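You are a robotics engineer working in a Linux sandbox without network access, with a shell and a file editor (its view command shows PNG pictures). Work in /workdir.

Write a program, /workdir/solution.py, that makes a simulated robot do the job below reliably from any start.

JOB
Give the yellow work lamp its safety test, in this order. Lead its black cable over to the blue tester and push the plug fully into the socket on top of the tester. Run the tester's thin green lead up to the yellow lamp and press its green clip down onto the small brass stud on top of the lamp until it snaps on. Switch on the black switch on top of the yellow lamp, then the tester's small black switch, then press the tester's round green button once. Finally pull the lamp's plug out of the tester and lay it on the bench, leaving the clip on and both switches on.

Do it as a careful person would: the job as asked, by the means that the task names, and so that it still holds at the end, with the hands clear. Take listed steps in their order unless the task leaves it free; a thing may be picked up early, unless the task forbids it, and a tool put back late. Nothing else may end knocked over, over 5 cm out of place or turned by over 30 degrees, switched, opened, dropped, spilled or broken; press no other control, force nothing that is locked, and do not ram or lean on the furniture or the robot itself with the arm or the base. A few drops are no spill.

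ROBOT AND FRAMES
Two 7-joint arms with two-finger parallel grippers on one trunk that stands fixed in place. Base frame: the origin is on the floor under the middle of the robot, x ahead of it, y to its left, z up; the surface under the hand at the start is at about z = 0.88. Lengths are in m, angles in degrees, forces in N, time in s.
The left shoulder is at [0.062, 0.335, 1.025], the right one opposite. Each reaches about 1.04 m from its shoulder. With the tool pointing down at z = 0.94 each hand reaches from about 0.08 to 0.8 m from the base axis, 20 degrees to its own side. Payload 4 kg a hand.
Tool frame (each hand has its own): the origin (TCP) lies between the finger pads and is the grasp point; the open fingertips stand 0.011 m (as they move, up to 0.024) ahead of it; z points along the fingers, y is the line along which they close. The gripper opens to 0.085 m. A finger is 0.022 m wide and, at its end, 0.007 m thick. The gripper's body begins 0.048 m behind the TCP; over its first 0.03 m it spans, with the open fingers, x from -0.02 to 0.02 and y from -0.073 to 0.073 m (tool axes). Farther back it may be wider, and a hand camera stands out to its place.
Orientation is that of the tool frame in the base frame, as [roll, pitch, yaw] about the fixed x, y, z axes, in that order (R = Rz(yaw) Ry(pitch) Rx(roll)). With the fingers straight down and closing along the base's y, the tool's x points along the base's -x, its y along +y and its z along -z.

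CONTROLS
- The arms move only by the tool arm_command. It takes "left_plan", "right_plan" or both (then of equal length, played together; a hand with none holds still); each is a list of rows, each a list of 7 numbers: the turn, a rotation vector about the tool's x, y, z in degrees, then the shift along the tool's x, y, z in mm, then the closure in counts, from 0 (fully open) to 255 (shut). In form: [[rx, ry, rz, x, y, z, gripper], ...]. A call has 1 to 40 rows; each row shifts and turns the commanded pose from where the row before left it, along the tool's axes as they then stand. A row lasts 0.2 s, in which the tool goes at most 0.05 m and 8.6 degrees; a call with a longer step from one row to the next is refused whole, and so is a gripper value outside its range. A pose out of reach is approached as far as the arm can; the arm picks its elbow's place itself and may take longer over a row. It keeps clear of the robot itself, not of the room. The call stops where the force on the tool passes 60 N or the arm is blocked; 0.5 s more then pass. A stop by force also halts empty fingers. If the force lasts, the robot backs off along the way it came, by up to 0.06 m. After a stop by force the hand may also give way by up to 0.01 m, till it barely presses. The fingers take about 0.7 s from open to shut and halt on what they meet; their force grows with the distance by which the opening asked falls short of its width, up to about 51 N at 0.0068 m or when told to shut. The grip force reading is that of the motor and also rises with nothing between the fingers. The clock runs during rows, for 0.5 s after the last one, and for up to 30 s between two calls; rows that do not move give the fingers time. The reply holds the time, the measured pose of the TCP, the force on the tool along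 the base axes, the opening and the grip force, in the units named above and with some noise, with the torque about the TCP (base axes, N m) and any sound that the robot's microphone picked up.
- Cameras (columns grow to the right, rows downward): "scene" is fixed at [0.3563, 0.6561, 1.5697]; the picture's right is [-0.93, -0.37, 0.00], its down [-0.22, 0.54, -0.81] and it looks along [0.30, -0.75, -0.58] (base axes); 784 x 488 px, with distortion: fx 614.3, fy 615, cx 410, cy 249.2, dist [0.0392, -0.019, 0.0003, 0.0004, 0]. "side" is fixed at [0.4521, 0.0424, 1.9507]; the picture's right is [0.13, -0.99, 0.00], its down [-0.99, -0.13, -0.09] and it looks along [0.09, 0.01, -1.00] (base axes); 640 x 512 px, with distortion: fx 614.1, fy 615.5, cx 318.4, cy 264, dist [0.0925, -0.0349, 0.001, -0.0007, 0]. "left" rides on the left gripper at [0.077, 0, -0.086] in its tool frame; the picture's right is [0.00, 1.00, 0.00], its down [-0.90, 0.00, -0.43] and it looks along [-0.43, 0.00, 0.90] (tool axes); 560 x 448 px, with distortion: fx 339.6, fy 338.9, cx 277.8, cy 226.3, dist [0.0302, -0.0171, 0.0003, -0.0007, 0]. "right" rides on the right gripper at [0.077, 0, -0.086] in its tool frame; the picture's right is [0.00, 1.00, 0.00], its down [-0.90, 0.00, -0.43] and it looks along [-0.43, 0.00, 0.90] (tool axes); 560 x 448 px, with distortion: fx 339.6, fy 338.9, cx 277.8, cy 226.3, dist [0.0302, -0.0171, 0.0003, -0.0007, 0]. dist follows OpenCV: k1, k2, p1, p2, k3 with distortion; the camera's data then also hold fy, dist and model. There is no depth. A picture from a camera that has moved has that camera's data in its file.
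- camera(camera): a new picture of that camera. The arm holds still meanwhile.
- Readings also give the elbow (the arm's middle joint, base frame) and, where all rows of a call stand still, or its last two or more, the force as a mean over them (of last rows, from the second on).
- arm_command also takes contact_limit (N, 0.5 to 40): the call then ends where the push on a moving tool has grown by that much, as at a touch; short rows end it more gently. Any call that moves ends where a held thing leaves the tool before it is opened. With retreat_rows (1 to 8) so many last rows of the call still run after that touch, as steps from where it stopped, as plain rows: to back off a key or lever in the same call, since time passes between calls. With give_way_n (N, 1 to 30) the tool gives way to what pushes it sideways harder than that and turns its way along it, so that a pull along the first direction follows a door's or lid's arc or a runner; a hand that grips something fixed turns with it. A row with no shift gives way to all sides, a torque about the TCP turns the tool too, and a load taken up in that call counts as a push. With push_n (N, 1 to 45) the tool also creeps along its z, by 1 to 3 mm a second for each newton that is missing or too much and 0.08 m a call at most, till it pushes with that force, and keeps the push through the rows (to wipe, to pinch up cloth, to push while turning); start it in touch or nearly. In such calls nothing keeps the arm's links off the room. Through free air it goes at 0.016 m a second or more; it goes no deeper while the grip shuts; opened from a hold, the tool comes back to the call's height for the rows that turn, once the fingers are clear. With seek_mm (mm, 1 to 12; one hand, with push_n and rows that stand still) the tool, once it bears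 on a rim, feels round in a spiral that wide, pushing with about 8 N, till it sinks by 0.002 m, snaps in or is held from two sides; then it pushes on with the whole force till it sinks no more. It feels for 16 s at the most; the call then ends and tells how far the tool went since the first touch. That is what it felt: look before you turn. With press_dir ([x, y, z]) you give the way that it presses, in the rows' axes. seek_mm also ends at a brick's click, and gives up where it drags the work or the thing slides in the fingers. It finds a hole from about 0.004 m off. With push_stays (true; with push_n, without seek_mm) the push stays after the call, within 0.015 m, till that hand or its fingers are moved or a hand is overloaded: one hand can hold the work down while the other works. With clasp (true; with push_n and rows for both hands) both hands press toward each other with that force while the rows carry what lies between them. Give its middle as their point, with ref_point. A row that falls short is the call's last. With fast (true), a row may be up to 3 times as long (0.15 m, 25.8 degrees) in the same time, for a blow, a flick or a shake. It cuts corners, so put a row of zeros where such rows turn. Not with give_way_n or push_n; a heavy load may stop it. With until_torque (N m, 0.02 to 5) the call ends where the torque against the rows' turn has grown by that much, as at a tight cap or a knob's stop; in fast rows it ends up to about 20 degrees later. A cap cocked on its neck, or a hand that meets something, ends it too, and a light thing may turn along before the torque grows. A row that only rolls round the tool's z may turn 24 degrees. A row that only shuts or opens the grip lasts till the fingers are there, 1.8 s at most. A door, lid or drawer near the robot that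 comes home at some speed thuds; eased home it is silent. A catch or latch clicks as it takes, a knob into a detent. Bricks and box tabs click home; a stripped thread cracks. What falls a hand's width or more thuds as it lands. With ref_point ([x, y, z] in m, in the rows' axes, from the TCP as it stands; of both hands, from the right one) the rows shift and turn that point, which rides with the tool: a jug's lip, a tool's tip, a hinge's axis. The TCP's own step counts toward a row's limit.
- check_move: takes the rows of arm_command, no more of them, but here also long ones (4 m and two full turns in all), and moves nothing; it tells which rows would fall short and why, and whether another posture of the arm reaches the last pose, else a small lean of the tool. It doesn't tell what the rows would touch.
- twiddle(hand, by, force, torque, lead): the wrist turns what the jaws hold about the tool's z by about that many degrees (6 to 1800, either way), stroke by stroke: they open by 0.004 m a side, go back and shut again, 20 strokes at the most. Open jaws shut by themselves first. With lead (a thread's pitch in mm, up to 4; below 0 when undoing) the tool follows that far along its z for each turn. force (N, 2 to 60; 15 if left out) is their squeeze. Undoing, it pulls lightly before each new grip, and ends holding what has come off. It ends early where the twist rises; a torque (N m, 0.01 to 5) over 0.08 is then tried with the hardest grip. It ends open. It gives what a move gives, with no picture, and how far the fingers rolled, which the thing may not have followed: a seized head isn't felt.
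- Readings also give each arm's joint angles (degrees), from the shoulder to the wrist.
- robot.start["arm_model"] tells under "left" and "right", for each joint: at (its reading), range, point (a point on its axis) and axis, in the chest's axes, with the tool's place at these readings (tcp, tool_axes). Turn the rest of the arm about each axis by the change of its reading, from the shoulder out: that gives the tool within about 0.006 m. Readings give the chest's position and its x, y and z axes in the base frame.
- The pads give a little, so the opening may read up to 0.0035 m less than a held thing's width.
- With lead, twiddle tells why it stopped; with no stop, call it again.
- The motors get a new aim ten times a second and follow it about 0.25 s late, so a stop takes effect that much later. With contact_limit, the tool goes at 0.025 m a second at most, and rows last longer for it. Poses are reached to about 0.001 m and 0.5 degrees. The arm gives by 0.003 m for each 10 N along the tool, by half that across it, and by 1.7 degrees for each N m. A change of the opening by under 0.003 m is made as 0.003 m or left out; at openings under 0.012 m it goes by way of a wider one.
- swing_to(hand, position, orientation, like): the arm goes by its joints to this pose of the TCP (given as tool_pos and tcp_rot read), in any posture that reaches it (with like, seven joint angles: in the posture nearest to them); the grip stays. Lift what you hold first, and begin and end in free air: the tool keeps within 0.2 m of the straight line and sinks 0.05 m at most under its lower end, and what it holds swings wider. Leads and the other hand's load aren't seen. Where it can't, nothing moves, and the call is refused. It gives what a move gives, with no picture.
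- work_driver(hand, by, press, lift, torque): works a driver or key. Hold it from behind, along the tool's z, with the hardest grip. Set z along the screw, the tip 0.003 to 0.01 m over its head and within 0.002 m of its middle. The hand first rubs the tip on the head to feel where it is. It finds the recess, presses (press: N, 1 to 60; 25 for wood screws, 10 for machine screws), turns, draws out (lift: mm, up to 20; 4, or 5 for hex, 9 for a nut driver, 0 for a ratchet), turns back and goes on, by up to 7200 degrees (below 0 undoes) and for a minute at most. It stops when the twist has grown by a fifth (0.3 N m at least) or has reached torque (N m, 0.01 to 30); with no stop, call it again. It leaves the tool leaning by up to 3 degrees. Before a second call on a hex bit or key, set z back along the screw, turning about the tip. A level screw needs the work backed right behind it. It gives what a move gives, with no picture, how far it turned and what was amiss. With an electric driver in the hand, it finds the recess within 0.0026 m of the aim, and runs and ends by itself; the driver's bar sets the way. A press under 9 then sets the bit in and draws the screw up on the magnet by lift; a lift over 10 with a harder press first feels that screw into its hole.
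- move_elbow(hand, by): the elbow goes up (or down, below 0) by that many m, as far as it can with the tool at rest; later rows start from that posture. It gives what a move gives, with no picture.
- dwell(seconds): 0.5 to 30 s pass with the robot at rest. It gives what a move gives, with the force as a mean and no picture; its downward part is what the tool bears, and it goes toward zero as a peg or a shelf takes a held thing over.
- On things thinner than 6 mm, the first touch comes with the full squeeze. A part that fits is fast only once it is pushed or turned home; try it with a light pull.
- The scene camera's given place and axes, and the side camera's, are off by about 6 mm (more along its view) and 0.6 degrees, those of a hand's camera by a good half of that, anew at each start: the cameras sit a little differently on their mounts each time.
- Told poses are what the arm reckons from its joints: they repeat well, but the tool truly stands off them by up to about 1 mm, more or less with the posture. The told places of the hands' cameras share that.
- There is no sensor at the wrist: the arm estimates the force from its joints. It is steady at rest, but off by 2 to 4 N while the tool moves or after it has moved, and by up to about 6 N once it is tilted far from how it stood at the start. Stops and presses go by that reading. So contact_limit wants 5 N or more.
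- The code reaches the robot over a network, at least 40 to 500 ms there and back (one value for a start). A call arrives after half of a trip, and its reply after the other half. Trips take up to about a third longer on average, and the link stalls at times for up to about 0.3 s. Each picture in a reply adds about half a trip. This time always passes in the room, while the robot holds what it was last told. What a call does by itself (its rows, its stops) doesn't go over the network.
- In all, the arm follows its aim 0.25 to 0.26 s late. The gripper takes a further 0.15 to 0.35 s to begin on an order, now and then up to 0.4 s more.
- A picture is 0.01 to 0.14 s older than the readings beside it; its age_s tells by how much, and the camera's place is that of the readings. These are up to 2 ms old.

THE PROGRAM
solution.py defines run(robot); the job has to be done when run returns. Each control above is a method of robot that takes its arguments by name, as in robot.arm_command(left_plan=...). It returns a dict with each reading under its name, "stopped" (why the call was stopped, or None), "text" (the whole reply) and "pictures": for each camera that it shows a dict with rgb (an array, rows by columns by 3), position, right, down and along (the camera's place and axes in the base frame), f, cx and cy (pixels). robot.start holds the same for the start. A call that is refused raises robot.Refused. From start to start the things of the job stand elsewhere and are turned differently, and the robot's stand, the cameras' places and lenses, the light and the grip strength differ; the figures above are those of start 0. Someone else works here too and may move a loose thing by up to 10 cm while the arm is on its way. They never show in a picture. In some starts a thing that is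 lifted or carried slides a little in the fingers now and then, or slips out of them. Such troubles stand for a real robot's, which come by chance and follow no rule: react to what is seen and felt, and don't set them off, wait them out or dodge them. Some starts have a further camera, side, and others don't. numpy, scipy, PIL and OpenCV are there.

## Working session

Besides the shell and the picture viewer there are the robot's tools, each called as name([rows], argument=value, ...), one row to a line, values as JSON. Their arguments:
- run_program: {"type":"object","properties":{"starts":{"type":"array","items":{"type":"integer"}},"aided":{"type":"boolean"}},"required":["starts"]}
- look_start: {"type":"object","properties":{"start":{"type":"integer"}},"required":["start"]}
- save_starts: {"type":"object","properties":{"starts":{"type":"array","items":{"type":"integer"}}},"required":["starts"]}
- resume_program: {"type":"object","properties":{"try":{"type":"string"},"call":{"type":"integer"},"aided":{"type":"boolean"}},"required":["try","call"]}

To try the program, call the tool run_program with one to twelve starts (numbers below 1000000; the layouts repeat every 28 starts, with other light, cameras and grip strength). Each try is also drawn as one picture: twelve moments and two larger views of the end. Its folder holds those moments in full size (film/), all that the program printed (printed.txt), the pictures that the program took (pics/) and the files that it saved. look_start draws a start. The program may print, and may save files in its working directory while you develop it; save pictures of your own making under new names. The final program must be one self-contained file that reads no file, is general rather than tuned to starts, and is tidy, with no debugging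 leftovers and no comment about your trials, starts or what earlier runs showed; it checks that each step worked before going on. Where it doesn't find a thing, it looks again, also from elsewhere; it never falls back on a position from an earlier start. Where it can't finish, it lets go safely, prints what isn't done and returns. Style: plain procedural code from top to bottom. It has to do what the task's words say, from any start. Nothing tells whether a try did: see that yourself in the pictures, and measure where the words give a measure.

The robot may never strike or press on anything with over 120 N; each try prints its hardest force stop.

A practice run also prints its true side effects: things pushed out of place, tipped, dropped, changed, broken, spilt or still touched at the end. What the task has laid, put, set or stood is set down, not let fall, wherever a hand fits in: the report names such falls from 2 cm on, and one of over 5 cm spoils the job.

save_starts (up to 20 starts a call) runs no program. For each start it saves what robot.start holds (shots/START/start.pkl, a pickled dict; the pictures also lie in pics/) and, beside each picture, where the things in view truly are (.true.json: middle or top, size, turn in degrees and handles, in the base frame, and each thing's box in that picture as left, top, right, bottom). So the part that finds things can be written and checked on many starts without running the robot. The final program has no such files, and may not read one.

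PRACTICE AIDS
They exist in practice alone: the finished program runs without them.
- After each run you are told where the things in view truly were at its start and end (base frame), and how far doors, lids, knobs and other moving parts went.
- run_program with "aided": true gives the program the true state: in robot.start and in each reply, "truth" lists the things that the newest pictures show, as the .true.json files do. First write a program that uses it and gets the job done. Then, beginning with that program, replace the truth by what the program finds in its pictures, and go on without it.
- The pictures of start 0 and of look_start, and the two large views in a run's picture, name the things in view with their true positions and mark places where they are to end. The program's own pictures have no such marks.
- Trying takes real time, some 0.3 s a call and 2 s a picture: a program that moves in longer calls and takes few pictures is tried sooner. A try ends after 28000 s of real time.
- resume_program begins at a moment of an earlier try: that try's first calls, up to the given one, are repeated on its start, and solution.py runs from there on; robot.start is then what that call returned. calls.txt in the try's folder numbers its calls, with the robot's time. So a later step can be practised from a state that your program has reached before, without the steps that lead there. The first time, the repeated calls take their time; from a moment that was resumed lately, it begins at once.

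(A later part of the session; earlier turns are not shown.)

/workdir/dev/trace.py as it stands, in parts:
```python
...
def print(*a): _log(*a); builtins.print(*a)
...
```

```bash
cd /workdir; cat dev/parts/60_find.py
```

```text
# ---------------------------------------------------------------- finding the things

# A shape is its colour, its convex parts, and the height in its own frame under which its outline is not used.
SHAPES = {
    "tester": ("blue", [rounded_box((0.0835, 0.132, 0.03), 0.0095, (0, 0.0685, 0.0304))], 0.045),
    "lamp": ("yellow", [rounded_box((0.06, 0.025, 0.03), 0.008, (0, 0, 0.1397))], 0.155),
    "switch": ("black", [rounded_box((0.0057, 0.0037, 0.01), 0.0016, (0, 0, 0.01))], -1),
    "plug": ("black", [rounded_box(PLUG_HALF, 0.006),
                       rod((0, 1, 0), ((0, -0.019, 0.001), 0.0054), ((0, -0.034, 0.001), 0.0054))], -1),
    "clip": ("green", [rod(UP, ((0, 0, -0.012), 0.0113), ((0, 0, 0.0144), 0.01), ((0, 0, 0.017), 0.008)),
                       rod((0, 1, 0), ((0, -0.01, -0.0103), 0.0037), ((0, -0.02, -0.0103), 0.0037))], -1),
}
ON_BENCH = (0.01, 0.01, 0.0002, 0.1, 0.1, 6)


def survey(shift=0.0):
    """Both hands look over the bench from several poses, and so do the fixed cameras."""
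    for hand in HANDS:
        want_fingers(hand, OPEN)
        if not park(hand):
            return
    views = [take_picture(camera) for camera in known["fixed cameras"]]
    for position, heading, tilt in SURVEY:
        move_both({hand: mirrored(hand, np.array(position) + [shift, 0, 0], heading, tilt) for hand in HANDS})
        views += [take_picture(hand) for hand in HANDS]
    move_both({hand: rest_pose(hand) for hand in HANDS})
    for hand in HANDS:
        if hand not in known["mount error"]:
            calibrate(hand, [view for view in views if view["camera"] == hand])
    known["survey"] = views
    find_lamp(views)
    for place in likely_places(views, "red", [BENCH_Z + 0.165], (0.116, 0.048)):
        known["other lamp"] = shifted(place, -0.165 * UP)


def patch(view, image, middle, radius):
    """An image's values on a level square round a point, with their places and distances from it."""
    steps = np.arange(-radius, radius, 0.0004)
    points = grid(middle[0] + steps, middle[1] + steps, middle[2])
    pixels = project(view, points)
    clear = in_picture(view, pixels).all() and not hidden(view["pose"][:3, 3], middle, view["screens"])
    return sample(image, pixels), points, np.linalg.norm(points - middle, axis=-1) if clear else None


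def find_tester():
    """Places the tester by the outline of its case and then by the two holes of its socket."""
    views = [view for view in known["survey"] if view["camera"] in HANDS]
    for place in likely_places(known["survey"], "blue", [BENCH_Z + 0.06], (0.26, 0.16)):
        for yaw in (-90, 90):
            pose = place @ frame(turn(UP, yaw)) @ frame(position=(0, -0.0685, -0.06))
            pose, share = fit(views, SHAPES["tester"], pose, ON_BENCH)
            middles = []
            for view in views:
                black, points, away = patch(view, tone(view, "black"), placed(pose, SOCKET), 0.018)
                if away is not None:
                    holes = np.clip(black + 0.3, 0, 1) * (away < 0.018)
                    if 100 < holes.sum() < 500:
                        middles.append(np.average(points.reshape(-1, 3), axis=0, weights=holes.ravel()))
            if share > 0.3 and len(middles) >= 2:
                known["tester"] = frame(pose[:3, :3], np.median(middles, axis=0) - SOCKET)
                return True
    return False


def stud_evidence(views, lamp):
    """Above zero where the pictures show a dark spot at the stud's place on the lamp, below where they show none."""
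    evidence = 0.0
    for view in views:
        bright, _, away = patch(view, view["rgb"][..., :2].sum(axis=-1), placed(lamp, STUD), 0.016)
        green = patch(view, tone(view, "green"), placed(lamp, STUD), 0.008)[0]
        if away is not None and green.max() < 0.5:
            contrast = 1 - bright[away < 0.004].mean() / np.median(bright[(away > 0.013) & (away < 0.016)])
            evidence += np.clip(contrast - 0.08, -0.08, 0.15)
    return evidence


def place_lamp(pose, views):
    """Notes the lamp's pose: with the clip, once that is on, and till then turned round if the stud is opposite."""
    turned = pose @ frame(turn(UP, 180))
    if known["clip is on"]:
        known["clip"] = pose @ inverse(known["lamp"]) @ known["clip"]
    elif stud_evidence(views, turned) > stud_evidence(views, pose) + 0.04:
        pose = turned
    known["lamp"] = pose


def find_lamp(views):
    near = [view for view in views if view["camera"] in HANDS]
    for place in likely_places(views, "yellow", [BENCH_Z + 0.165], (0.116, 0.048)):
        pose, share = fit(near, SHAPES["lamp"], shifted(place, -0.165 * UP), ON_BENCH, (25, 16, 12, 8, 5, 3, 2))
        if share > 0.3:
            sides = (pose, pose @ frame(turn(UP, 180)))
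            place_lamp(min(sides, key=lambda side: turn_between(side, known.get("lamp", pose))), near)
            return True
    return False


def look_at(hand, target, distance, wish, load=None, leave_out=(), unseen=()):
    """A picture of target from a free pose; wish gives a cost for the direction from target to the camera.

    Where there is room, the camera stays farther off than that distance, which keeps the fingers over loops of cable.
    """
    poses = np.array([viewing_pose(target, distance + more, heading, tilt)
                      for more in (0, 0.045) for heading in range(-135, 136, 15) for tilt in range(10, 81, 10)])
    cameras = poses[:, :3, :3] @ CAMERA_PLACE + poses[:, :3, 3]
    cost = 2 * awkwardness(hand, poses, OPEN if load is None else opening(hand), load, leave_out)
    cost += wish(unit(cameras - target)) + distance_between(poses, aim(hand)) + turn_between(poses, aim(hand)) / 150
    cost += (np.maximum(BENCH_Z + 0.15 - poses[:, 2, 3], 0) / 0.04) ** 2
    rim = target + 0.02 * np.array([level(degrees) for degrees in range(0, 360, 60)])
    screens = obstacles(leave_out + unseen) + hand_boxes(other_hand(hand), hand)[-2:]
    for index in np.flatnonzero(np.isfinite(cost)):
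        cost[index] += 4 * hidden(cameras[index], rim, screens).mean()
    for index in np.argsort(cost)[:min(3, np.isfinite(cost).sum())]:
        before = known["reading"]
        if travel(hand, poses[index], load, leave_out):
            return take_picture(hand)
        if known["reading"]["stopped"] and known["reading"] is not before:
            break
    return None


def from_above(directions):
    return (angle_between(directions, UP) / 25) ** 2


def nearer_hand(target):
    return min(HANDS, key=lambda hand: np.linalg.norm(target - shoulder(hand)))


def check_lamp(hand, load=None, leave_out=()):
    """Looks at the lamp from above and places it anew, wherever it now stands."""
    for _ in range(3):
        before = known["lamp"]
        view = look_at(hand, placed(before, LAMP_PIVOT), 0.22, from_above, load, leave_out, ("lamp switch", "clip"))
        if view is None:
            return None
        pose, share = fit([view], SHAPES["lamp"], before, ON_BENCH, (25, 12, 8, 5, 3, 2))
        if share > 0.5 and distance_between(pose, before) < 0.02:
            place_lamp(pose, [view])
            return view
        if not find_lamp([view]):
            find_lamp([view] + [take_picture(camera) for camera in known["fixed cameras"] + [other_hand(hand)]])
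    return None


def resting_poses(name, position):
    """Ways in which the plug or the clip is likely to lie here, each with a handicap for how seldom it does."""
    if name == "plug":
        leans = [(turn((1, 0, 0), tilt), 0.0) for tilt in (0, 20, 40, 70, -25, -70)]
        leans += [(turn((0, 1, 0), roll), 0.03) for roll in (-90, 90)]
    else:
        leans = [(np.eye(3), 0.0)] + [(turn((0, 1, 0), 90) @ turn(UP, roll), 0.03) for roll in range(0, 360, 60)]
    return [(frame(turn(UP, yaw) @ lean, position), handicap) for lean, handicap in leans for yaw in range(0, 360, 20)]


def contrast(views, shape, pose):
    """A rough measure of how well a shape covers its colour and no more."""
    colour, parts, _ = shape
    total = 0.0
    for view in views:
        points, normals = outline(view, parts, pose, 4.0)
        if len(points):
            pixels = project(view, placed(pose, points))[:, None] + np.array([-3, 3])[:, None] * normals[:, None]
            inside, outside = np.clip(sample(tone(view, colour), pixels), 0, 1).mean(axis=0)
            total += inside - 0.5 * outside
    return total / len(views)


def pin_evidence(views, pose):
    """How clearly something thin stands out where the pins of a plug in this pose would be."""
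    total = 0.0
    for view, tip in itertools.product(views, PIN_TIPS):
        points = placed(pose, tip + np.outer(np.linspace(0.002, 0.014, 7), UP))
        across = 0.0045 * unit(np.cross(pose[:3, 2], points[0] - view["pose"][:3, 3]))
        strip = points[:, None] + np.array([-1, 0, 1])[:, None] * across
        covered = hidden(view["pose"][:3, 3], strip, view["screens"] + [box(pose, -PLUG_HALF, PLUG_HALF)])
        left, pin, right = np.moveaxis(sample(view["rgb"], project(view, strip)), 1, 0)
        standout = np.minimum(np.abs(pin - left).mean(axis=1), np.abs(pin - right).mean(axis=1))
        total += np.sum(np.clip(standout / 10 - 1, -1, 2)[~covered.any(axis=1)])
    return total


def pins_side(views, pose):
    """The plug's outline is the same upside down; this picks the pose whose pins show and stand on, not in, things."""
    def merit(side):
        lowest = room_at(placed(side, np.vstack([PIN_TIPS, *SHAPES["plug"][1]])), obstacles(("socket",))).min()
        return pin_evidence(views, side) / 10 + side[2, 2] + min(lowest + 0.004, 0) / 0.003 - abs(lowest) / 0.008

    return max((pose, pose @ frame(turn((0, 1, 0), 180))), key=merit)


def scored_fits(views, name, guesses, reaches):
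    """Fits from the most promising guesses, each with a score: the share of its outline that fits, plus pins seen."""
    shape, fits = SHAPES[name], []
    for pose, handicap in sorted(guesses, key=lambda guess: guess[1] / 2 - contrast(views, shape, guess[0]))[:10]:
        pose, score = fit(views, shape, pose, (0.005, 0.005, 0.005, 12, 8, 12), reaches)
        if name == "plug":
            pose = pins_side(views, pose)
            score += np.clip(pin_evidence(views, pose) / 200, 0, 0.25)
        fits.append((score - handicap, pose))
    return fits


def pose_in(views, name, position):
    """The pose of the plug or the clip near a position and its score; poor fits are tried again, turned all ways."""
    radius = 0.0205 if name == "plug" else 0.013
    ball = (SHAPES[name][0], [rounded_box(np.full(3, radius), radius)], -1)
    middle = fit(views, ball, frame(position=position), (0.01, 0.01, 0.01, 0, 0, 0), (24, 16, 12))[0][:3, 3]
    fits = scored_fits(views, name, resting_poses(name, middle), (12, 8, 5, 3, 2))
    for _ in range(6):
        fits.sort(key=lambda entry: -entry[0])
        if not 0.2 < fits[0][0] < 0.68:
            break
        guesses = [(pose @ frame(rotation) @ small_move(known["random"].normal(0, 3 * [0.003] + 3 * [0.2])), 0.03)
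                   for _, pose in fits[:10] for rotation in Rotation.create_group("O").as_matrix()]
        fits += scored_fits(views, name, guesses, (7, 5, 3, 2))
    score, pose = max(fits, key=lambda entry: entry[0])
    return pose, score


def cable_near(views, middle):
    """Points round a place that are black in all of these views, and not for a known thing: a cable."""
    steps = np.arange(-0.06, 0.061, 0.003)
    heights = np.arange(max(BENCH_Z + 0.003, middle[2] - 0.03), middle[2] + 0.07, 0.003)
    points = np.array([grid(middle[0] + steps, middle[1] + steps, height) for height in heights])
    dark = boxes_of("plate", "foot", "yoke", "switch", "plug")
    if "plug" in known:
        dark.append(box(known["plug"], (-0.008, -0.055, -0.008), (0.008, 0.0, 0.009)))
    black = len(views) > 1
    for view in views:
        pixels = project(view, points.reshape(len(heights), -1, 3))
        black = black & (sample(cv2.dilate(tone(view, "black"), np.ones((3, 3))), pixels) > 0.5)
    points = points.reshape(len(heights), -1, 3)[black]
    for view in views:
        origin = view["pose"][:3, 3]
        points = points[~hidden(origin, origin + 3 * (points - origin), view["screens"] + dark)]
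    return points


def places_for(name, views, count):
    """Where these views suggest the plug or the clip: on the bench, on the tester, in the socket or on the lamp."""
    size, heights = (0.036, (0.018, 0.031, 0.08, 0.109)) if name == "plug" else (0.022, (0.016, 0.076, 0.19))
    solids = boxes_of("head", "foot", "yoke", "plate", "tester", "socket", "button", "outlet", "gun", "wall")
    places = likely_places(views, SHAPES[name][0], BENCH_Z + np.array(heights), (size, size), count, solids)
    return [place[:3, 3] for place in places if np.linalg.norm(place[:3, 3] - placed(known["tester"], BUTTON)) > 0.03]


def socket_goals():
    """The plug's two poses in the socket, each with a cost; its cable had better leave toward the wall."""
    return [(known["tester"] @ frame(turn(UP, yaw), PLUG_HOME), cost) for yaw, cost in ((90, 0), (-90, 4))]


def above_home(pose):
    return pose[2, 3] - placed(known["tester"], PLUG_HOME)[2]


def seated(pose):
    """The plug's pose when it is home, the same way round as this one."""
    return min((goal for goal, _ in socket_goals()), key=lambda goal: turn_between(goal, pose))


def plug_in_socket():
    """Whether the plug, as last seen, stands with its pins in the socket."""
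    plug = known.get("plug")
    return plug is not None and distance_between(plug, seated(plug)) < 0.017 and turn_between(plug, seated(plug)) < 25


def socket_is_filled(views):
    """Whether it is black where the top of a seated plug would be; that holds also with the cable lying across."""
    top = placed(known["tester"], PLUG_HOME + PLUG_HALF * UP)
    patches = [patch(view, tone(view, "black"), top, 0.011) for view in views]
    shares = [np.mean(black > 0.3) for black, _, away in patches if away is not None]
    return len(shares) > 0 and min(shares) > 0.8


def two_more_views(hand, place, views):
    """Adds close views of a place: the very first from above, and each other one from well aside of those so far."""
    def apart(ways):
        sights = [view["pose"][:3, 3] - place for view in views]
        return sum((np.maximum(42 - angle_between(ways, sight), 0) / 12) ** 2 for sight in sights)

    for _ in range(2):
        view = look_at(hand, place, 0.2, apart if views else from_above)
        if view is None:
            break
        views = views + [view]
    return views


def map_cable(hand, name, views):
    """Notes where the black cable runs near a thing; beside the clip, a third view tells that more exactly."""
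    middle = known[name][:3, 3]
    known["cable"] = cable_near(views, middle)
    if name == "clip" and len(views) == 2 and np.sum(np.linalg.norm(known["cable"] - middle, axis=1) < 0.04) > 10:
        across = unit(np.cross(*(view["pose"][:3, 3] - middle for view in views)))
        third = look_at(hand, middle, 0.22, lambda ways: (np.maximum(0.55 - np.abs(ways @ across), 0) / 0.12) ** 2,
                        unseen=(name,))
        if third:
            known["cable"] = cable_near(views + [third], middle)


def look_closely(name, place, least_score, allowance=0.0, follow=True):
    """Places the plug or the clip from close views of a place; tells whether it is there.

    Its fit needs that score, less the allowance if it lies right at the place. What shows only near the rim of the
    pictures is followed up with new ones, and so is a doubtful fit.
    """
    hand = nearer_hand(place)
    want_fingers(hand, OPEN)
    if distance_between(aim(other_hand(hand)), frame(position=place)) < 0.35:
        park(other_hand(hand))
    views = two_more_views(hand, place, [])
    in_socket = name == "plug" and socket_is_filled(views)
    for near in places_for(name, views, 3) if views else []:
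        if math.dist(near[:2], place[:2]) > (0.16 if follow else 0.06):
            continue
        pose, score = pose_in(views, name, near)
        away = math.dist(pose[:3, 3], place)
        needed = 0.62 if in_socket else least_score - allowance * (away < 0.03)
        if needed - 0.12 < score < 0.6 and away < 0.06 and len(views) < 3 and not in_socket:
            views = two_more_views(hand, pose[:3, 3], views)
            pose, score = pose_in(views, name, pose[:3, 3])
        if score > needed and room_at(pose[:3, 3], obstacles()) > 0.005:
            if away > 0.06 and follow:
                return look_closely(name, pose[:3, 3], least_score, 0.05, False)
            known[name] = pose
            break
    if in_socket and name not in known:
        fits = [fit(views, SHAPES[name], goal, (0.001, 0.001, 0.005, 2, 2, 2)) for goal, _ in socket_goals()]
        known[name] = max(fits, key=lambda entry: entry[1])[0]
    if name == "plug" and plug_in_socket():
        known[name] = shifted(seated(known[name]), above_home(known[name]) * UP)
    if name in known:
        map_cable(hand, name, views)
    return name in known


def find_loose(name):
    """Finds the plug or the clip: where it was last, else by the views of the whole bench, else by new ones."""
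    least_score, shifts = 0.55, (None, 0.0, 0.05)
    if name in known:
        if look_closely(name, known.pop(name)[:3, 3], least_score, 0.17):
            return True
        shifts = (0.0, 0.05, -0.03)
    for shift in shifts:
        if shift is not None:
            survey(shift)
        if any(look_closely(name, place, least_score) for place in places_for(name, known["survey"], 4)[:3]):
            return True
        least_score -= 0.07
    return False


def switch_is_on(view, pivot):
    off, on = (fit([view], SHAPES["switch"], pivot @ frame(turn((1, 0, 0), lean)), (0.001,) * 3 + (2,) * 3, (4, 2))[1]
               for lean in (30, -30))
    return on > max(off, 0.2)
```

```bash
cd /workdir; cat dev/parts/70_carry.py
```

```text
# ---------------------------------------------------------------- picking up and carrying

# The openings that the jaws read on the plug's sides, ends and neck and on the clip, and what they open by beyond.
SIDES, ENDS, NECK, BARREL = 0.0363, 0.0402, 0.0102, 0.0222
SPARE = 0.022

# Balls that cover a thing, in its own frame.
BULK = {"plug": np.array([[0, 0, -0.004, 0.028]]), "clip": np.array([[0, 0, -0.004, 0.013], [0, 0, 0.006, 0.013]])}


def grip_pose(middle, around, lean, depth, width):
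    """A tool pose from above a thing, closing along its y turned by around; the fingertips pass middle by depth."""
    rotation = turn(UP, around) @ turn((0, 1, 0), -lean) @ np.diag([1.0, -1.0, -1.0])
    return backed(frame(rotation, middle), tip_reach(width) - depth)


def depth_for(lean):
    """How far leaning fingertips may pass a thing's middle and still keep off what is under it."""
    return (0.0112 - 0.011 * abs(math.sin(math.radians(lean)))) / math.cos(math.radians(lean))


def grips_for(name):
    """For each width that a thing may be held by: tool poses in its own frame, each with a cost."""
    leans = range(-70, 71, 10)
    if name == "clip":
        return {BARREL: [(grip_pose((0, 0, 0.006), around, lean, depth_for(lean), BARREL), ((lean - 15) / 50) ** 2)
                         for around in range(0, 360, 20) for lean in leans]}
    grips = {SIDES: [(grip_pose((0, along, 0), around, lean, depth_for(lean), SIDES),
                      ((lean - 15) / 50) ** 2 + 150 * abs(along))
                     for along in (0, -0.011, 0.009) for around in (90, 270) for lean in leans],
             ENDS: [(grip_pose((0, 0, 0), around, side * lean, -0.0075, ENDS), 4 + (lean / 60) ** 2)
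                    for around in (0, 180) for side in (-1, 1) for lean in range(40, 141, 10)]}
    if not plug_in_socket():
        grips[NECK] = [(frame(turn((0, 1, 0), roll), (0, -0.035, 0.001)) @ grip_pose((0, 0, 0), around, lean, 0.006, NECK),
                        6 + (lean / 40) ** 2)
                       for roll in range(0, 360, 15) for around, side in ((90, 1), (270, -1))
                       for lean in side * np.array([0, 20, 40])]
    return grips


def load_of(name, hold):
    return np.c_[placed(hold, BULK[name][:, :3]), BULK[name][:, 3]]


def cost_of_working(hand, name, poses, width):
    """A cost for gripping or letting go at these tool poses; off the bench, that goes with a hard push or pull."""
    at_work, drawn_back = (awkwardness(hand, tools, width, None, (name, "other arm"))
                           for tools in (shifted(poses, 0.002 * UP), backed(poses, 0.055)))
    return 0.7 * at_work + 0.5 * drawn_back + effort(hand, poses) * (poses[:, 2, 3] > BENCH_Z + 0.1)


def cost_of_placing(hand, name, goals, grips, width, start):
    """A cost for taking each grip from its start pose to each of the goals, which are poses with their own costs."""
    places = np.array([goal @ grips for goal, _ in goals])
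    costs = cost_of_working(hand, name, places.reshape(-1, 4, 4), width + SPARE / 2).reshape(len(goals), -1)
    return costs + [[cost] for _, cost in goals] + (turn_between(places, start) / 120) ** 2


def cable_in_jaws(pose, width):
    """A cost for the cable that the fingers would meet on their way to this pose, and more if it runs across them."""
    x, y, z = placed(inverse(pose), known["cable"]).T
    near = (np.abs(x) < 0.025) & (np.abs(y) < width / 2 + 0.009) & (z > -0.1) & (z < 0.026)
    if near.sum() < 5:
        return 0.0
    course = np.linalg.eigh(np.cov(x[near], y[near]))[1][:, -1]
    return math.sqrt(np.clip((0.016 - np.abs(x[near])) / 0.008, 0, 1).sum()) * (0.3 + course[0] ** 2)


def cost_of_picking(hand, name, poses, width):
    """A cost for gripping a thing at these tool poses; the socket takes a pull that needs the wrist near the body."""
    costs = cost_of_working(hand, name, poses, width + SPARE)
    for index in np.flatnonzero(np.isfinite(costs)):
        costs[index] += cable_in_jaws(poses[index], width + SPARE)
    for tried_hand, tried in known["tried"]:
        alike = (distance_between(poses, tried) < 0.02) * np.clip(1.5 - turn_between(poses, tried) / 22, 0, 2)
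        costs += alike * (2.5 if tried_hand == hand else 0.5)
    if name == "plug" and plug_in_socket():
        wrists = backed(poses, WRIST_TO_TCP)[:, :2, 3]
        costs += ((np.linalg.norm(wrists - shoulder(hand)[:2], axis=1) - 0.44) / 0.04) ** 2
    return costs


def plan_carry(name, goals):
    """Ways to take a thing to one of the goals or else to a better place on the bench, the best first.

    Each is a hand, the tool's pose in the thing's frame and the width held. The neck is only good for the bench.
    """
    plans, on_bench = [], [(goal, cost + (25 if name == "plug" else 40)) for goal, cost in bench_goals(name)]
    for hand, (width, choices) in itertools.product(HANDS, grips_for(name).items()):
        grips = np.array([grip for grip, _ in choices])
        costs = cost_of_picking(hand, name, known[name] @ grips, width) + [cost for _, cost in choices]
        usable, onward = np.argsort(costs)[:np.isfinite(costs).sum()], np.full(len(grips), np.inf)
        for ends, some in ((goals if width != NECK else [], usable[:150]), (on_bench, usable[:24])):
            if ends and len(some):
                placing = cost_of_placing(hand, name, ends, grips[some], width, known[name] @ grips[some])
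                onward[some] = np.minimum(onward[some], placing.min(axis=0))
        plans += [(cost, hand, grip, width) for cost, grip in zip(costs + onward, grips) if np.isfinite(cost)]
    return [plan[1:] for plan in sorted(plans, key=lambda plan: plan[0])]


def best_goal(hand, name, goals):
    """The goal that suits the way in which the hand holds the thing, or None."""
    costs = cost_of_placing(hand, name, goals, inverse(known["hold"])[None], known["grip width"], aim(hand))
    return goals[np.argmin(costs)][0] if np.isfinite(costs.min()) else None


def bench_goals(name):
    """Poses on free parts of the bench behind and beside the tester, each with a cost; the plug may lie on its side."""
    stances = [(np.eye(3), 0.031 if name == "plug" else 0.017, 0)]
    if name == "plug":
        stances += [(turn((0, 1, 0), roll), PLUG_HALF[0], 8) for roll in (-90, 90)]
    goals = []
    for x, y, (stance, height, cost) in itertools.product((-0.16, -0.05, 0.04, 0.15, 0.2), (0.11, 0.17, 0.23, 0.29), stances):
        spot = placed(known["tester"], (x, y, height))
        room = room_at(spot, obstacles(("bench", name)))
        if room > 0.045:
            cost += 8 * math.hypot(x - 0.16, y - 0.15) + 20 * max(0, 0.08 - room)
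            for yaw in range(0, 360, 45) if stance[2, 2] > 0.5 else (90, 180):
                rotation = turn(UP, yaw) @ stance
                goals.append((frame(rotation, spot), cost + (wrapped(yaw - 135) / 120) ** 2 + 4 * rotation[0, 2]))
    return goals


def holds(hand):
    """Whether the jaws are shut on the thing last gripped."""
    return known["holder"] == hand and opening(hand) > 0.6 * known["grip width"]


def let_go(hand, width):
    """Opens the fingers and draws them back."""
    known["holder"] = None
    set_fingers(hand, width)
    forget_strain(hand)
    move(hand, backed(aim(hand), 0.02), shifted(backed(aim(hand), 0.045), 0.015 * UP), pace=0.015)


def spread_cable(hand, name, pose, width):
    """Opens shut fingers just short of the thing, which pushes strands of cable out of their way to this pose."""
    tips = np.array([(x, y, tip_reach(0)) for x in np.linspace(-0.011, 0.011, 7) for y in (-0.007, 0.007)])
    stops = [backed(pose, back) for back in np.arange(0.055, 0.0, -0.001)]
    free = list(itertools.takewhile(lambda stop: room_at(placed(stop, tips), boxes_of(name)).min() > 0.001, stops))
    if free:
        move(hand, free[-1], pace=0.005, contact_limit=6)
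    set_fingers(hand, width + SPARE)


def close_on(hand, name, grip, width):
    """From just above the thing, places it once more and grips it; tells whether it is held well enough.

    With the cable caught too, the grip is not firm; that will do to move a plug out of a place where grips failed.
    """
    view, in_socket = take_picture(hand), name == "plug" and plug_in_socket()
    if not (in_socket and socket_is_filled([view])):
        pose, share = fit([view], SHAPES[name], known[name], (0.002, 0.002, 0.001, 1, 1, 2), (14, 8, 5, 3, 2))
        if share < 0.3:
            return False
        known[name] = pose
    pose, way = known[name] @ grip, [backed(known[name] @ grip, 0.035)]
    if opening(hand) < width:
        spread_cable(hand, name, pose, width)
        way = []
    if not move(hand, *way, pose, pace=0.005, contact_limit=12) or off_aim(hand):
        let_go(hand, width + SPARE)
        return False
    set_fingers(hand, 0)
    excess = opening(hand) - width
    firm = abs(excess) < 0.0017 and width != NECK
    may_be_loose = width == NECK or name == "plug" and not in_socket and known["tried"]
    if not (firm or may_be_loose and -0.004 < excess < 0.012):
        let_go(hand, width + SPARE)
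        return False
    known.update({"holder": hand, "hold": inverse(grip), "held": name, "firm": firm, "grip width": opening(hand)})
    known["taken from"] = known.pop(name)
    return True


def take_hold(name, goals):
    """Grips the plug or the clip, fit for one of the goals or else for the bench; gives the hand, or None."""
    in_socket = name == "plug" and plug_in_socket()
    for hand, grip, width in plan_carry(name, goals)[:4]:
        pose = known[name] @ grip
        comes_shut = width != NECK and (in_socket or cable_in_jaws(pose, width + SPARE) > 0)
        want_fingers(hand, 0 if comes_shut else width + SPARE)
        if distance_between(aim(other_hand(hand)), pose) < 0.35:
            park(other_hand(hand))
        arrived = travel(hand, backed(pose, 0.055))
        if arrived and in_socket:
            swing_elbow_in(hand)
        if arrived and close_on(hand, name, grip, width):
            return hand
        known["tried"].append((hand, pose))
        if arrived:
            break
    return None


def lift(hand):
    """Lifts what was just gripped back the way the fingers came; tells whether it came along."""
    out = shifted(backed(aim(hand), 0.03), 0.004 * UP)
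    return move(hand, out, shifted(out, 0.02 * UP), pace=0.012) and holds(hand)


def check_hold(hand, name, views):
    """Measures how the thing sits in the fingers, from views of this very moment; it can only slide along the pads."""
    colour, parts, floor = SHAPES[name]
    shape, tool = (colour, [placed(known["hold"], part) for part in parts], floor), measured(hand)
    pose, share = fit(views, shape, tool, (0.001, 0.0003, 0.001, 0.3, 1.5, 0.3), (10, 6, 3, 2))
    slid, slid_share = fit(views, shape, tool, (0.004, 0.0005, 0.004, 0.5, 4, 0.5), (30, 20, 12, 6, 3, 2))
    if max(share, slid_share) > 0.3:
        known["hold"] = inverse(tool) @ (slid if slid_share > share + 0.15 else pose) @ known["hold"]


def held_pose(hand):
    return measured(hand) @ known["hold"]


def carry(hand, name, goal):
    """Takes the held thing to a pose, keeping it low; tells whether it is there and still held."""
    def height(route):
        return 3 * max(0, route[:, 2, 3].max() - max(route[-1, 2, 3], aim(hand)[2, 3]))

    return travel(hand, goal @ inverse(known["hold"]), load_of(name, known["hold"]), pace=0.025, extra_cost=height) and holds(hand)


def lead_round_lamp(hand, goal):
    """Where the lamp is in the way, takes the plug low past it, if possible so that the cable does not wind round it."""
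    lamp, here = known["lamp"], held_pose(hand)
    back, start, end = (bearing(way) for way in (lamp[:3, 1], (here - lamp)[:3, 3], (goal - lamp)[:3, 3]))
    wound, short = wrapped(start - back), wrapped(end - start)
    if abs(short) < 110:
        return
    for sweep in sorted((short, short - math.copysign(360, short)), key=lambda way: abs(wound + way) + abs(way)):
        halfway = np.array([frame(pose[:3, :3], lamp[:3, 3] + reach * level(start + sweep / 2) + rise * UP)
                            for pose in between(here, goal, (0, 0.25, 0.5, 0.75, 1))
                            for reach in (0.11, 0.14, 0.17) for rise in (0.09, 0.13)])
        tools = halfway @ inverse(known["hold"])
        costs = awkwardness(hand, tools, opening(hand), load_of("plug", known["hold"]))
        costs += 5 * halfway[:, 2, 3] + turn_between(halfway, here) / 200
        if np.isfinite(costs.min()) and carry(hand, "plug", halfway[np.argmin(costs)]) or not holds(hand):
            return


def lay_down(hand, name):
    """Sets the held thing down on a free part of the bench, or failing that right below, and lets go of it."""
    goals = bench_goals(name)
    if name == "clip" and known["taken from"][2, 3] < BENCH_Z + 0.03:
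        goals.append((known["taken from"], -5))
    for _ in range(3):
        goal = best_goal(hand, name, goals) if goals and holds(hand) else None
        if goal is None or carry(hand, name, shifted(goal, 0.02 * UP)):
            break
        goals = [entry for entry in goals if distance_between(entry[0], goal) > 0.01]
    if holds(hand):
        move(hand, shifted(aim(hand), (BENCH_Z + 0.005 - held_pose(hand)[2, 3]) * UP), pace=0.003, contact_limit=6)
    if holds(hand):
        known[name] = held_pose(hand)
    let_go(hand, known["grip width"] + SPARE)


def put_away(hand, name):
    """After a try that failed: lays down what is still held, and looks over the bench anew."""
    lay_down(hand, name)
    survey()
```

```bash
cd /workdir; cat dev/parts/80_steps.py dev/parts/99_run.py
```

```text
# ---------------------------------------------------------------- the steps of the test

def push_plug_home(hand):
    """Pushes the held plug down into the socket, feeling for the holes if its pins stand on the face."""
    listen()
    move(hand, shifted(aim(hand), -(above_home(held_pose(hand)) + 0.002) * UP), pace=0.002, contact_limit=8)
    if above_home(held_pose(hand)) > 0.0135:
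        press(hand, 15, seek_mm=6)
    press(hand, 25)
    if above_home(held_pose(hand)) > 0.0135 and not heard("snap"):
        return False
    press_till_snap(hand, (45,))
    known["plug"] = held_pose(hand)
    let_go(hand, known["grip width"] + 0.016)
    return True


def trail_cable(hand, goal):
    """Takes the plug to the lamp's side of the socket first, so that its cable trails beside the socket's face."""
    for aside in (0.09, 0.06):
        beside = shifted(goal, aside * known["tester"][:3, 1] + 0.035 * UP)
        tool, load = beside @ inverse(known["hold"]), load_of("plug", known["hold"])
        if awkwardness(hand, tool[None], opening(hand), load)[0] < 20:
            carry(hand, "plug", beside)
            return


def insert_plug(hand):
    """Takes the held plug to the socket, lines it up with the help of the other hand's camera and pushes it in."""
    goal = best_goal(hand, "plug", socket_goals()) if known["firm"] else None
    if lift(hand):
        lead_round_lamp(hand, socket_goals()[0][0])
    if goal is None or not holds(hand):
        return False
    trail_cable(hand, goal)
    for aside in (0.0, 0.0, 0.004, -0.004):
        if not carry(hand, "plug", shifted(goal, 0.042 * UP)):
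            return False
        closing = measured(hand)[:3, 1]
        side = look_at(other_hand(hand), held_pose(hand)[:3, 3], 0.24, lambda ways: 4 * (1 - np.abs(ways @ closing)))
        check_hold(hand, "plug", [view for view in (take_picture(hand), side) if view])
        above = shifted(goal, 0.024 * UP + aside * np.cross(closing, UP))
        settle_at(hand, above @ inverse(known["hold"]))
        if not holds(hand):
            return False
        if push_plug_home(hand):
            return True
        move(hand, shifted(aim(hand), 0.03 * UP), pace=0.01)
    return False


def look_at_plug():
    """Checks on the plug in the socket with both hands' cameras, from where they are, or else looks for it."""
    views = [take_picture(hand) for hand in HANDS]
    if heard("snap") and socket_is_filled(views):
        return True
    pose, share = fit(views, SHAPES["plug"], known["plug"], (0.003, 0.003, 0.006, 4, 4, 4), (16, 10, 6, 3, 2))
    if share < 0.3:
        return socket_is_filled(views) or find_loose("plug")
    known["plug"] = pose
    return True


def hover_over(top, leave_out):
    """Brings shut fingertips over a point; gives the hand and the pose in which they touch it."""
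    poses = np.array([backed(tool_pose(top, heading, tilt), tip_reach(0))
                      for heading in range(-90, 91, 15) for tilt in (0, 10, 20)])
    choices = []
    for hand in HANDS:
        costs = awkwardness(hand, poses, 0.0, None, leave_out + ("other arm",)) + angle_between(poses[:, :3, 2], -UP) / 20
        costs += distance_between(poses, aim(hand)) + turn_between(poses, aim(hand)) / 200
        costs += (angle_between(poses[:, :3, 0], (1, 0, 0)) / 90) ** 2
        choices += [(cost, hand, pose) for cost, pose in zip(costs, poses) if np.isfinite(cost)]
    for _, hand, pose in sorted(choices, key=lambda choice: choice[0])[:4]:
        park(other_hand(hand))
        want_fingers(hand, 0)
        if travel(hand, shifted(pose, 0.05 * UP)):
            return hand, pose
    return None, None


def press_on_plug():
    """Presses a plug that stands in the socket down with the fingertips."""
    hand, touch = hover_over(placed(known["plug"], PLUG_HALF * UP), ("plug", "socket"))
    if hand:
        move(hand, shifted(touch, 0.01 * UP), pace=0.015)
        move(hand, shifted(touch, -0.02 * UP), pace=0.003, contact_limit=10)
        press_till_snap(hand, (25, 45))
        move(hand, shifted(aim(hand), 0.07 * UP), pace=0.02)


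def stand_plug_in_socket():
    for _ in range(8):
        if not find_loose("plug"):
            return False
        if plug_in_socket():
            return True
        hand = take_hold("plug", socket_goals())
        if hand and not insert_plug(hand):
            put_away(hand, "plug")
        elif hand and look_at_plug() and plug_in_socket():
            return True
    return False


def plug_in():
    """The plug is home once it snaps in. Where hard presses bring no snap, it is taken out for a new try."""
    for tries_left in (2, 1, 0):
        if not stand_plug_in_socket():
            return False
        for _ in range(2):
            if plug_in_socket() and not heard("snap"):
                press_on_plug()
                look_at_plug()
        if plug_in_socket() and (heard("snap") or not tries_left and above_home(known["plug"]) < 0.001):
            known["plug"] = seated(known["plug"])
            return True
        if plug_in_socket() and tries_left:
            unplug()
    return False


def stud_goals():
    """The clip's poses on the stud; its lead had better leave toward the tester and clear of the switch."""
    home = placed(known["lamp"], CLIP_HOME)
    to_tester, to_switch = bearing(placed(known["tester"], LEAD_START) - home), bearing(-known["lamp"][:3, 0])
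    return [(frame(turn(UP, lead + 90), home), (wrapped(lead - to_tester) / 100) ** 2 + 2 * (abs(wrapped(lead - to_switch)) < 50))
            for lead in range(0, 360, 20)]


def snap_clip(hand):
    """Takes the held clip to the stud and presses till it snaps."""
    for _ in range(2):
        view = holds(hand) and check_lamp(hand, load_of("clip", known["hold"]))
        goal = best_goal(hand, "clip", stud_goals()) if view and holds(hand) else None
        if goal is None or not carry(hand, "clip", shifted(goal, 0.02 * UP)):
            return False
        check_hold(hand, "clip", [take_picture(hand)])
        settle_at(hand, shifted(goal, 0.008 * UP) @ inverse(known["hold"]))
        listen()
        move(hand, shifted(aim(hand), -0.02 * UP), pace=0.002, contact_limit=6)
        touches = holds(hand) and abs(held_pose(hand)[2, 3] - goal[2, 3]) < 0.011
        if touches and not press_till_snap(hand, (18, 30)):
            press(hand, 20, seek_mm=4)
            press_till_snap(hand, (45,))
        if heard("snap"):
            known["clip"] = goal
            let_go(hand, BARREL + 0.016)
            return True
        move(hand, shifted(aim(hand), 0.03 * UP), pace=0.01)
    return False


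def clip_is_on(view):
    pose, share = fit([view], SHAPES["clip"], known["clip"], (0.002, 0.002, 0.002, 2, 2, 20), (12, 8, 5, 3, 2))
    return share > 0.3 and distance_between(pose, known["clip"]) < 0.008


def clip_on():
    hand = nearer_hand(known["lamp"][:3, 3])
    park(other_hand(hand))
    check_lamp(hand)
    for _ in range(5):
        if not find_loose("clip"):
            return False
        if heard("snap") and np.linalg.norm(known["clip"][:3, 3] - placed(known["lamp"], CLIP_HOME)) < 0.006:
            known["clip is on"] = True
            return True
        hand = take_hold("clip", stud_goals())
        if hand is None:
            continue
        if not (lift(hand) and snap_clip(hand)):
            put_away(hand, "clip")
        elif clip_is_on(take_picture(hand)):
            known["clip is on"] = True
            return True
    return False


CASES = {"lamp": "lamp head", "tester": "tester"}


def pivot_of(name):
    """The frame at a switch's pivot: the lever turns about x, and toward y for on."""
    if name == "lamp":
        return known["lamp"] @ frame(position=LAMP_PIVOT)
    return known["tester"] @ frame(turn(UP, -90), TESTER_PIVOT)


def switch_strokes(name):
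    """Ways to grip a lever and turn it over that keep off the case under it, as tool poses, and a cost for each."""
    corners = [(x, y, tip_reach(0.02), 0.0015) for x in (-0.011, 0.011) for y in (-0.019, 0.019)]
    balls, case = np.vstack([corners, hand_balls(0.022)]), boxes_of(CASES[name])
    strokes, costs = [], []
    for around, lean, end, aside in itertools.product(range(0, 360, 15), range(-90, 91, 6), (-15, -5), (0, -0.005, 0.005)):
        leans = pivot_of(name) @ np.array([frame(turn((1, 0, 0), angle)) for angle in np.linspace(30, end, 4)])
        grip = grip_pose((0, 0, 0), around, lean, 0.007, 0.01) @ frame(position=(aside, 0, 0))
        for height in np.arange(0.012, 0.0211, 0.001):
            stroke = leans @ shifted(grip, height * UP)
            stroke = np.array([backed(stroke[0], 0.035), *stroke, backed(stroke[-1], 0.02)])
            centres = balls[:, :3] @ stroke[:, :3, :3].transpose(0, 2, 1) + stroke[:, None, :3, 3]
            if (room_at(centres, case) > balls[:, 3]).all():
                strokes.append(stroke)
                costs.append(100 * height + abs(math.sin(math.radians(2 * around))) / 2 + (end + 15) / 5 + 200 * abs(aside))
                break
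    return inverse(pivot_of(name)) @ np.array(strokes), np.array(costs)


def turn_lever(hand, name, stroke):
    """Grips the lever and turns it about its pivot, which neither pushes nor tips what it sits on."""
    want_fingers(hand, 0.022)
    if not travel(hand, pivot_of(name) @ stroke[0]):
        return False
    if name == "lamp":
        pose, share = fit([take_picture(hand)], SHAPES["lamp"], known["lamp"], (0.002, 0.002, 0.0002, 0.1, 0.1, 1))
        if share < 0.3:
            return False
        place_lamp(pose, [])
    poses = pivot_of(name) @ stroke
    if not np.isfinite(trace(hand, [poses[1:]], 0.022, None, (f"{name} switch", "lamp head", "tester"))[0]):
        return False
    listen()
    if move(hand, poses[1], pace=0.005, contact_limit=8):
        set_fingers(hand, 0)
        if 0.005 < opening(hand) < 0.02:
            move(hand, *poses[2:5], pace=0.015)
        set_fingers(hand, 0.022)
    forget_strain(hand)
    move(hand, backed(aim(hand), 0.02), pace=0.015)
    return switch_is_on(take_picture(hand), pivot_of(name)) or heard("click")


def switch_on(name):
    strokes, stroke_costs = switch_strokes(name)
    tried = {hand: np.zeros(len(strokes)) for hand in HANDS}
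    for attempt in range(5):
        if attempt and name == "lamp":
            view = check_lamp(nearer_hand(known["lamp"][:3, 3]))
            if view and switch_is_on(view, pivot_of(name)):
                return True
        poses = pivot_of(name) @ strokes
        costs = {}
        for hand in HANDS:
            cost = awkwardness(hand, poses.reshape(-1, 4, 4), 0.022, None, (f"{name} switch", "lamp head" if name == "lamp" else "tester", "other arm"))
            costs[hand] = cost.reshape(len(poses), -1).mean(axis=1) + stroke_costs + tried[hand]
            costs[hand] += distance_between(poses[:, 0], aim(hand)) + turn_between(poses[:, 0], aim(hand)) / 200
        hand = min(HANDS, key=lambda hand: costs[hand].min())
        best = np.argmin(costs[hand])
        if not np.isfinite(costs[hand][best]):
            return False
        park(other_hand(hand))
        if turn_lever(hand, name, strokes[best]):
            return True
        tried[hand] += 2 * (turn_between(strokes[:, 1], strokes[best, 1]) < 25)
    return False


def display(hand):
    """What the tester's display shows, as a unit vector of grey values."""
    view, steps = take_picture(hand), np.linspace(-1, 1, 60)
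    points = placed(known["tester"], DISPLAY + grid(0.016 * steps, 0.045 * steps, 0.0))
    grey = sample(cv2.GaussianBlur(view["rgb"][..., 1], (0, 0), 1.5), project(view, points)).ravel()
    return unit(grey - grey.mean())


def run_test():
    """Presses the button once and waits till the display changes again, at the test's end."""
    hand, touch = hover_over(placed(known["tester"], BUTTON), ("button", "tester"))
    if hand is None:
        return False
    ready = display(hand)
    for limit in (12, 25, 40):
        listen()
        move(hand, shifted(touch, 0.01 * UP), pace=0.015)
        move(hand, shifted(touch, -0.02 * UP), pace=0.003, contact_limit=limit)
        move(hand, shifted(touch, 0.05 * UP), pace=0.02)
        running = display(hand)
        if heard("click") or running @ ready < 0.8:
            for _ in range(6):
                call("dwell", seconds=2)
                if display(hand) @ running < 0.8:
                    break
            return True
    return False


def pull_plug(hand):
    """Pulls the gripped plug straight up; tells whether it came out and is still held."""
    start = aim(hand)
    if move(hand, shifted(start, 0.024 * UP), pace=0.003):
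        move(hand, shifted(start, 0.055 * UP), pace=0.008)
    forget_strain(hand)
    return holds(hand) and above_home(held_pose(hand)) > 0.03


def plug_on_bench():
    return known["plug"][2, 3] < BENCH_Z + 0.037


def unplug():
    """Takes the plug out of the socket and to the bench, and sees that it stays there."""
    known["cable"] = np.zeros((0, 3))
    for _ in range(6):
        in_socket = plug_in_socket()
        hand = take_hold("plug", [])
        if hand and (pull_plug(hand) if in_socket else lift(hand)):
            check_hold(hand, "plug", [take_picture(hand)])
            lay_down(hand, "plug")
        elif hand:
            known["tried"].append((hand, aim(hand)))
            known["plug"] = held_pose(hand) if holds(hand) else known["taken from"]
            let_go(hand, known["grip width"] + SPARE)
        if not find_loose("plug"):
            return False
        if plug_on_bench():
            return True
    return False


def get_ready():
    for hand in HANDS:
        if measured(hand)[2, 3] < 1.2:
            move(hand, shifted(measured(hand), 0.07 * UP))
        swing_to_rest(hand)
    for shift in (0.0, 0.05, -0.05):
        survey(shift)
        if "lamp" in known and find_tester():
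            for place in places_for("clip", known["survey"], 1):
                known["clip"] = frame(position=place)
            return True
    return False


def still_set():
    """Whether the clip and both switches have stayed on."""
    hand = nearer_hand(placed(known["tester"], TESTER_PIVOT))
    park(other_hand(hand))
    tester = look_at(hand, placed(known["tester"], TESTER_PIVOT), 0.24, from_above, unseen=("tester switch",))
    hand = nearer_hand(known["lamp"][:3, 3])
    park(other_hand(hand))
    lamp = check_lamp(hand)
    if not (tester and lamp):
        return False
    return clip_is_on(lamp) and switch_is_on(lamp, pivot_of("lamp")) and switch_is_on(tester, pivot_of("tester"))


def clear_away():
    """Lays down whatever is still held and takes both hands out of the way."""
    for hand in HANDS:
        if holds(hand):
            lay_down(hand, known["held"])
    for hand in HANDS:
        park(hand)


def run(robot):
    start = robot.start
    known.clear()
    known.update({"robot": robot, "reading": start, "model": start["arm_model"],
                  "chest": np.array(start["chest position"]), "random": np.random.default_rng(0),
                  "fixed cameras": [camera for camera in start["pictures"] if camera not in HANDS],
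                  "closure": dict.fromkeys(HANDS, 0), "holder": None, "mount error": {}, "gain": {},
                  "sounds": [], "tried": [], "clip is on": False})
    known["aim"] = {hand: measured(hand) for hand in HANDS}
    steps = [("find the tester and the lamp", get_ready),
             ("plug the lamp into the tester", plug_in),
             ("snap the clip onto the stud", clip_on),
             ("switch the lamp on", lambda: switch_on("lamp")),
             ("switch the tester on", lambda: switch_on("tester")),
             ("press the test button", run_test),
             ("unplug the lamp and lay the plug on the bench", unplug),
             ("see that the clip and both switches are still on", still_set)]
    try:
        while steps and steps[0][1]():
            print("Done:", steps.pop(0)[0])
    except (robot.Refused, ArithmeticError, LookupError, ValueError, cv2.error) as trouble:
        print("Giving up:", repr(trouble))
    for words, _ in steps:
        print("Not done:", words)
    clear_away()
```

```bash
cd /workdir; cp -r dev/parts dev/parts_029; awk 'length>120 {print FILENAME": "FNR": "length}' dev/parts/*.py; cat dev/ed.py; python3 - <<'E'
import re,ast
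src=''.join(open(f).read() for f in sorted(__import__('glob').glob('dev/parts/*.py')))
t=ast.parse(src)
names=[n.name for n in t.body if isinstance(n,ast.FunctionDef)]+[x.id for n in t.body if isinstance(n,ast.Assign) for tt in n.targets for x in ast.walk(tt) if isinstance(x,ast.Name)]
for n in names:
    if len(re.findall(r'\b'+n+r'\b',src))<2: print('unused',n)
E
cat dev/sec.sh dev/res.sh dev/lg.sh
```

```text
dev/parts/20_arm.py: 90: 121
dev/parts/40_motion.py: 188: 122
dev/parts/50_camera.py: 26: 124
dev/parts/50_camera.py: 32: 122
dev/parts/70_carry.py: 36: 123
dev/parts/70_carry.py: 115: 126
dev/parts/70_carry.py: 224: 131
dev/parts/70_carry.py: 228: 121
dev/parts/80_steps.py: 72: 122
dev/parts/80_steps.py: 129: 130
dev/parts/80_steps.py: 197: 123
dev/parts/80_steps.py: 206: 124
dev/parts/80_steps.py: 246: 152
import re,sys
def sub(f,a,b,n=1):
    p=f'/workdir/dev/parts/{f}.py' if '/' not in f else f; s=open(p).read()
    assert s.count(a)>=1,(f,a[:60]); assert n==0 or s.count(a)==n,(f,a[:60],s.count(a))
    open(p,'w').write(s.replace(a,b))
def func(f,name,new):
    p=f'/workdir/dev/parts/{f}.py'; s=open(p).read()
    m=re.search(rf'^def {name}\(.*?(?=^\S|\Z)',s[:],re.S|re.M) 
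    start=m.start(); m2=re.compile(r'^\S',re.M).search(s,s.index('\n',start)+1)
    end=m2.start() if m2 else len(s)
    tail='\n\n' if m2 else ''
    open(p,'w').write(s[:start]+(new.strip('\n')+'\n'+tail if new.strip() else '')+s[end:])
unused run
#!/bin/bash
# sec.sh RUN from-regex [lines] : part of a trace, without the routine lines
awk "/$2/{f=1} f" runs/$1/trace.txt | grep -v "${SKIP:-travel \|socket_is\|likely\|move_ \|swing\|map_cable\|cable_near\|ELBOW\|stud_ev}" | sed -e 's/, /,/g' -e 's/\.0\([],]\)/\1/g' -e 's/  */ /g' -e "s/stopped in row/STOP/" -e 's/ q \[[^]]*\]//' | cut -c1-${W:-170} | head -${3:-40}
#!/bin/bash
# res.sh 017 : one line per run
for d in /workdir/runs/$1_*; do echo "$(basename $d) t=$(grep -a '^ *[0-9]' $d/trace.txt | tail -1 | awk '{print $1}') done=$(grep -c '^Done' $d/trace.txt) grips=$(grep -c 'close_on ->' $d/trace.txt) surveys=$(grep -c 'survey ->' $d/trace.txt) levers=$(grep -c 'turn_lever ->' $d/trace.txt) stops=$(grep -c 'passed\|blocked' $d/trace.txt) $(grep -a 'Giving' $d/trace.txt)"; done
#!/bin/bash
# lg.sh rundir from to : compact log between two times
d=$1; f=$d/trace.txt; [ -f $f ] || f=$d/printed.txt
awk -v a=${2:-0} -v b=${3:-9999} '($1+0>=a && $1+0<=b) || /^(Done|Not|Trace)/' $f | grep -v "travel .*-> True\|likely_places\|stud_contrast" | sed -e 's/  */ /g; s/, /,/g; s/lamp \[[^]]*\] y[-0-9.]* t0 //; s/stopped in row/STOP/; s/: the force on the tool.*//; s/(([^)]*),([^)]*)\(,([^)]*)\)*\(\.\.[0-9]*\)*)/G/; s/\.0\([],]\)/\1/g' | cut -c1-${W:-190}
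```

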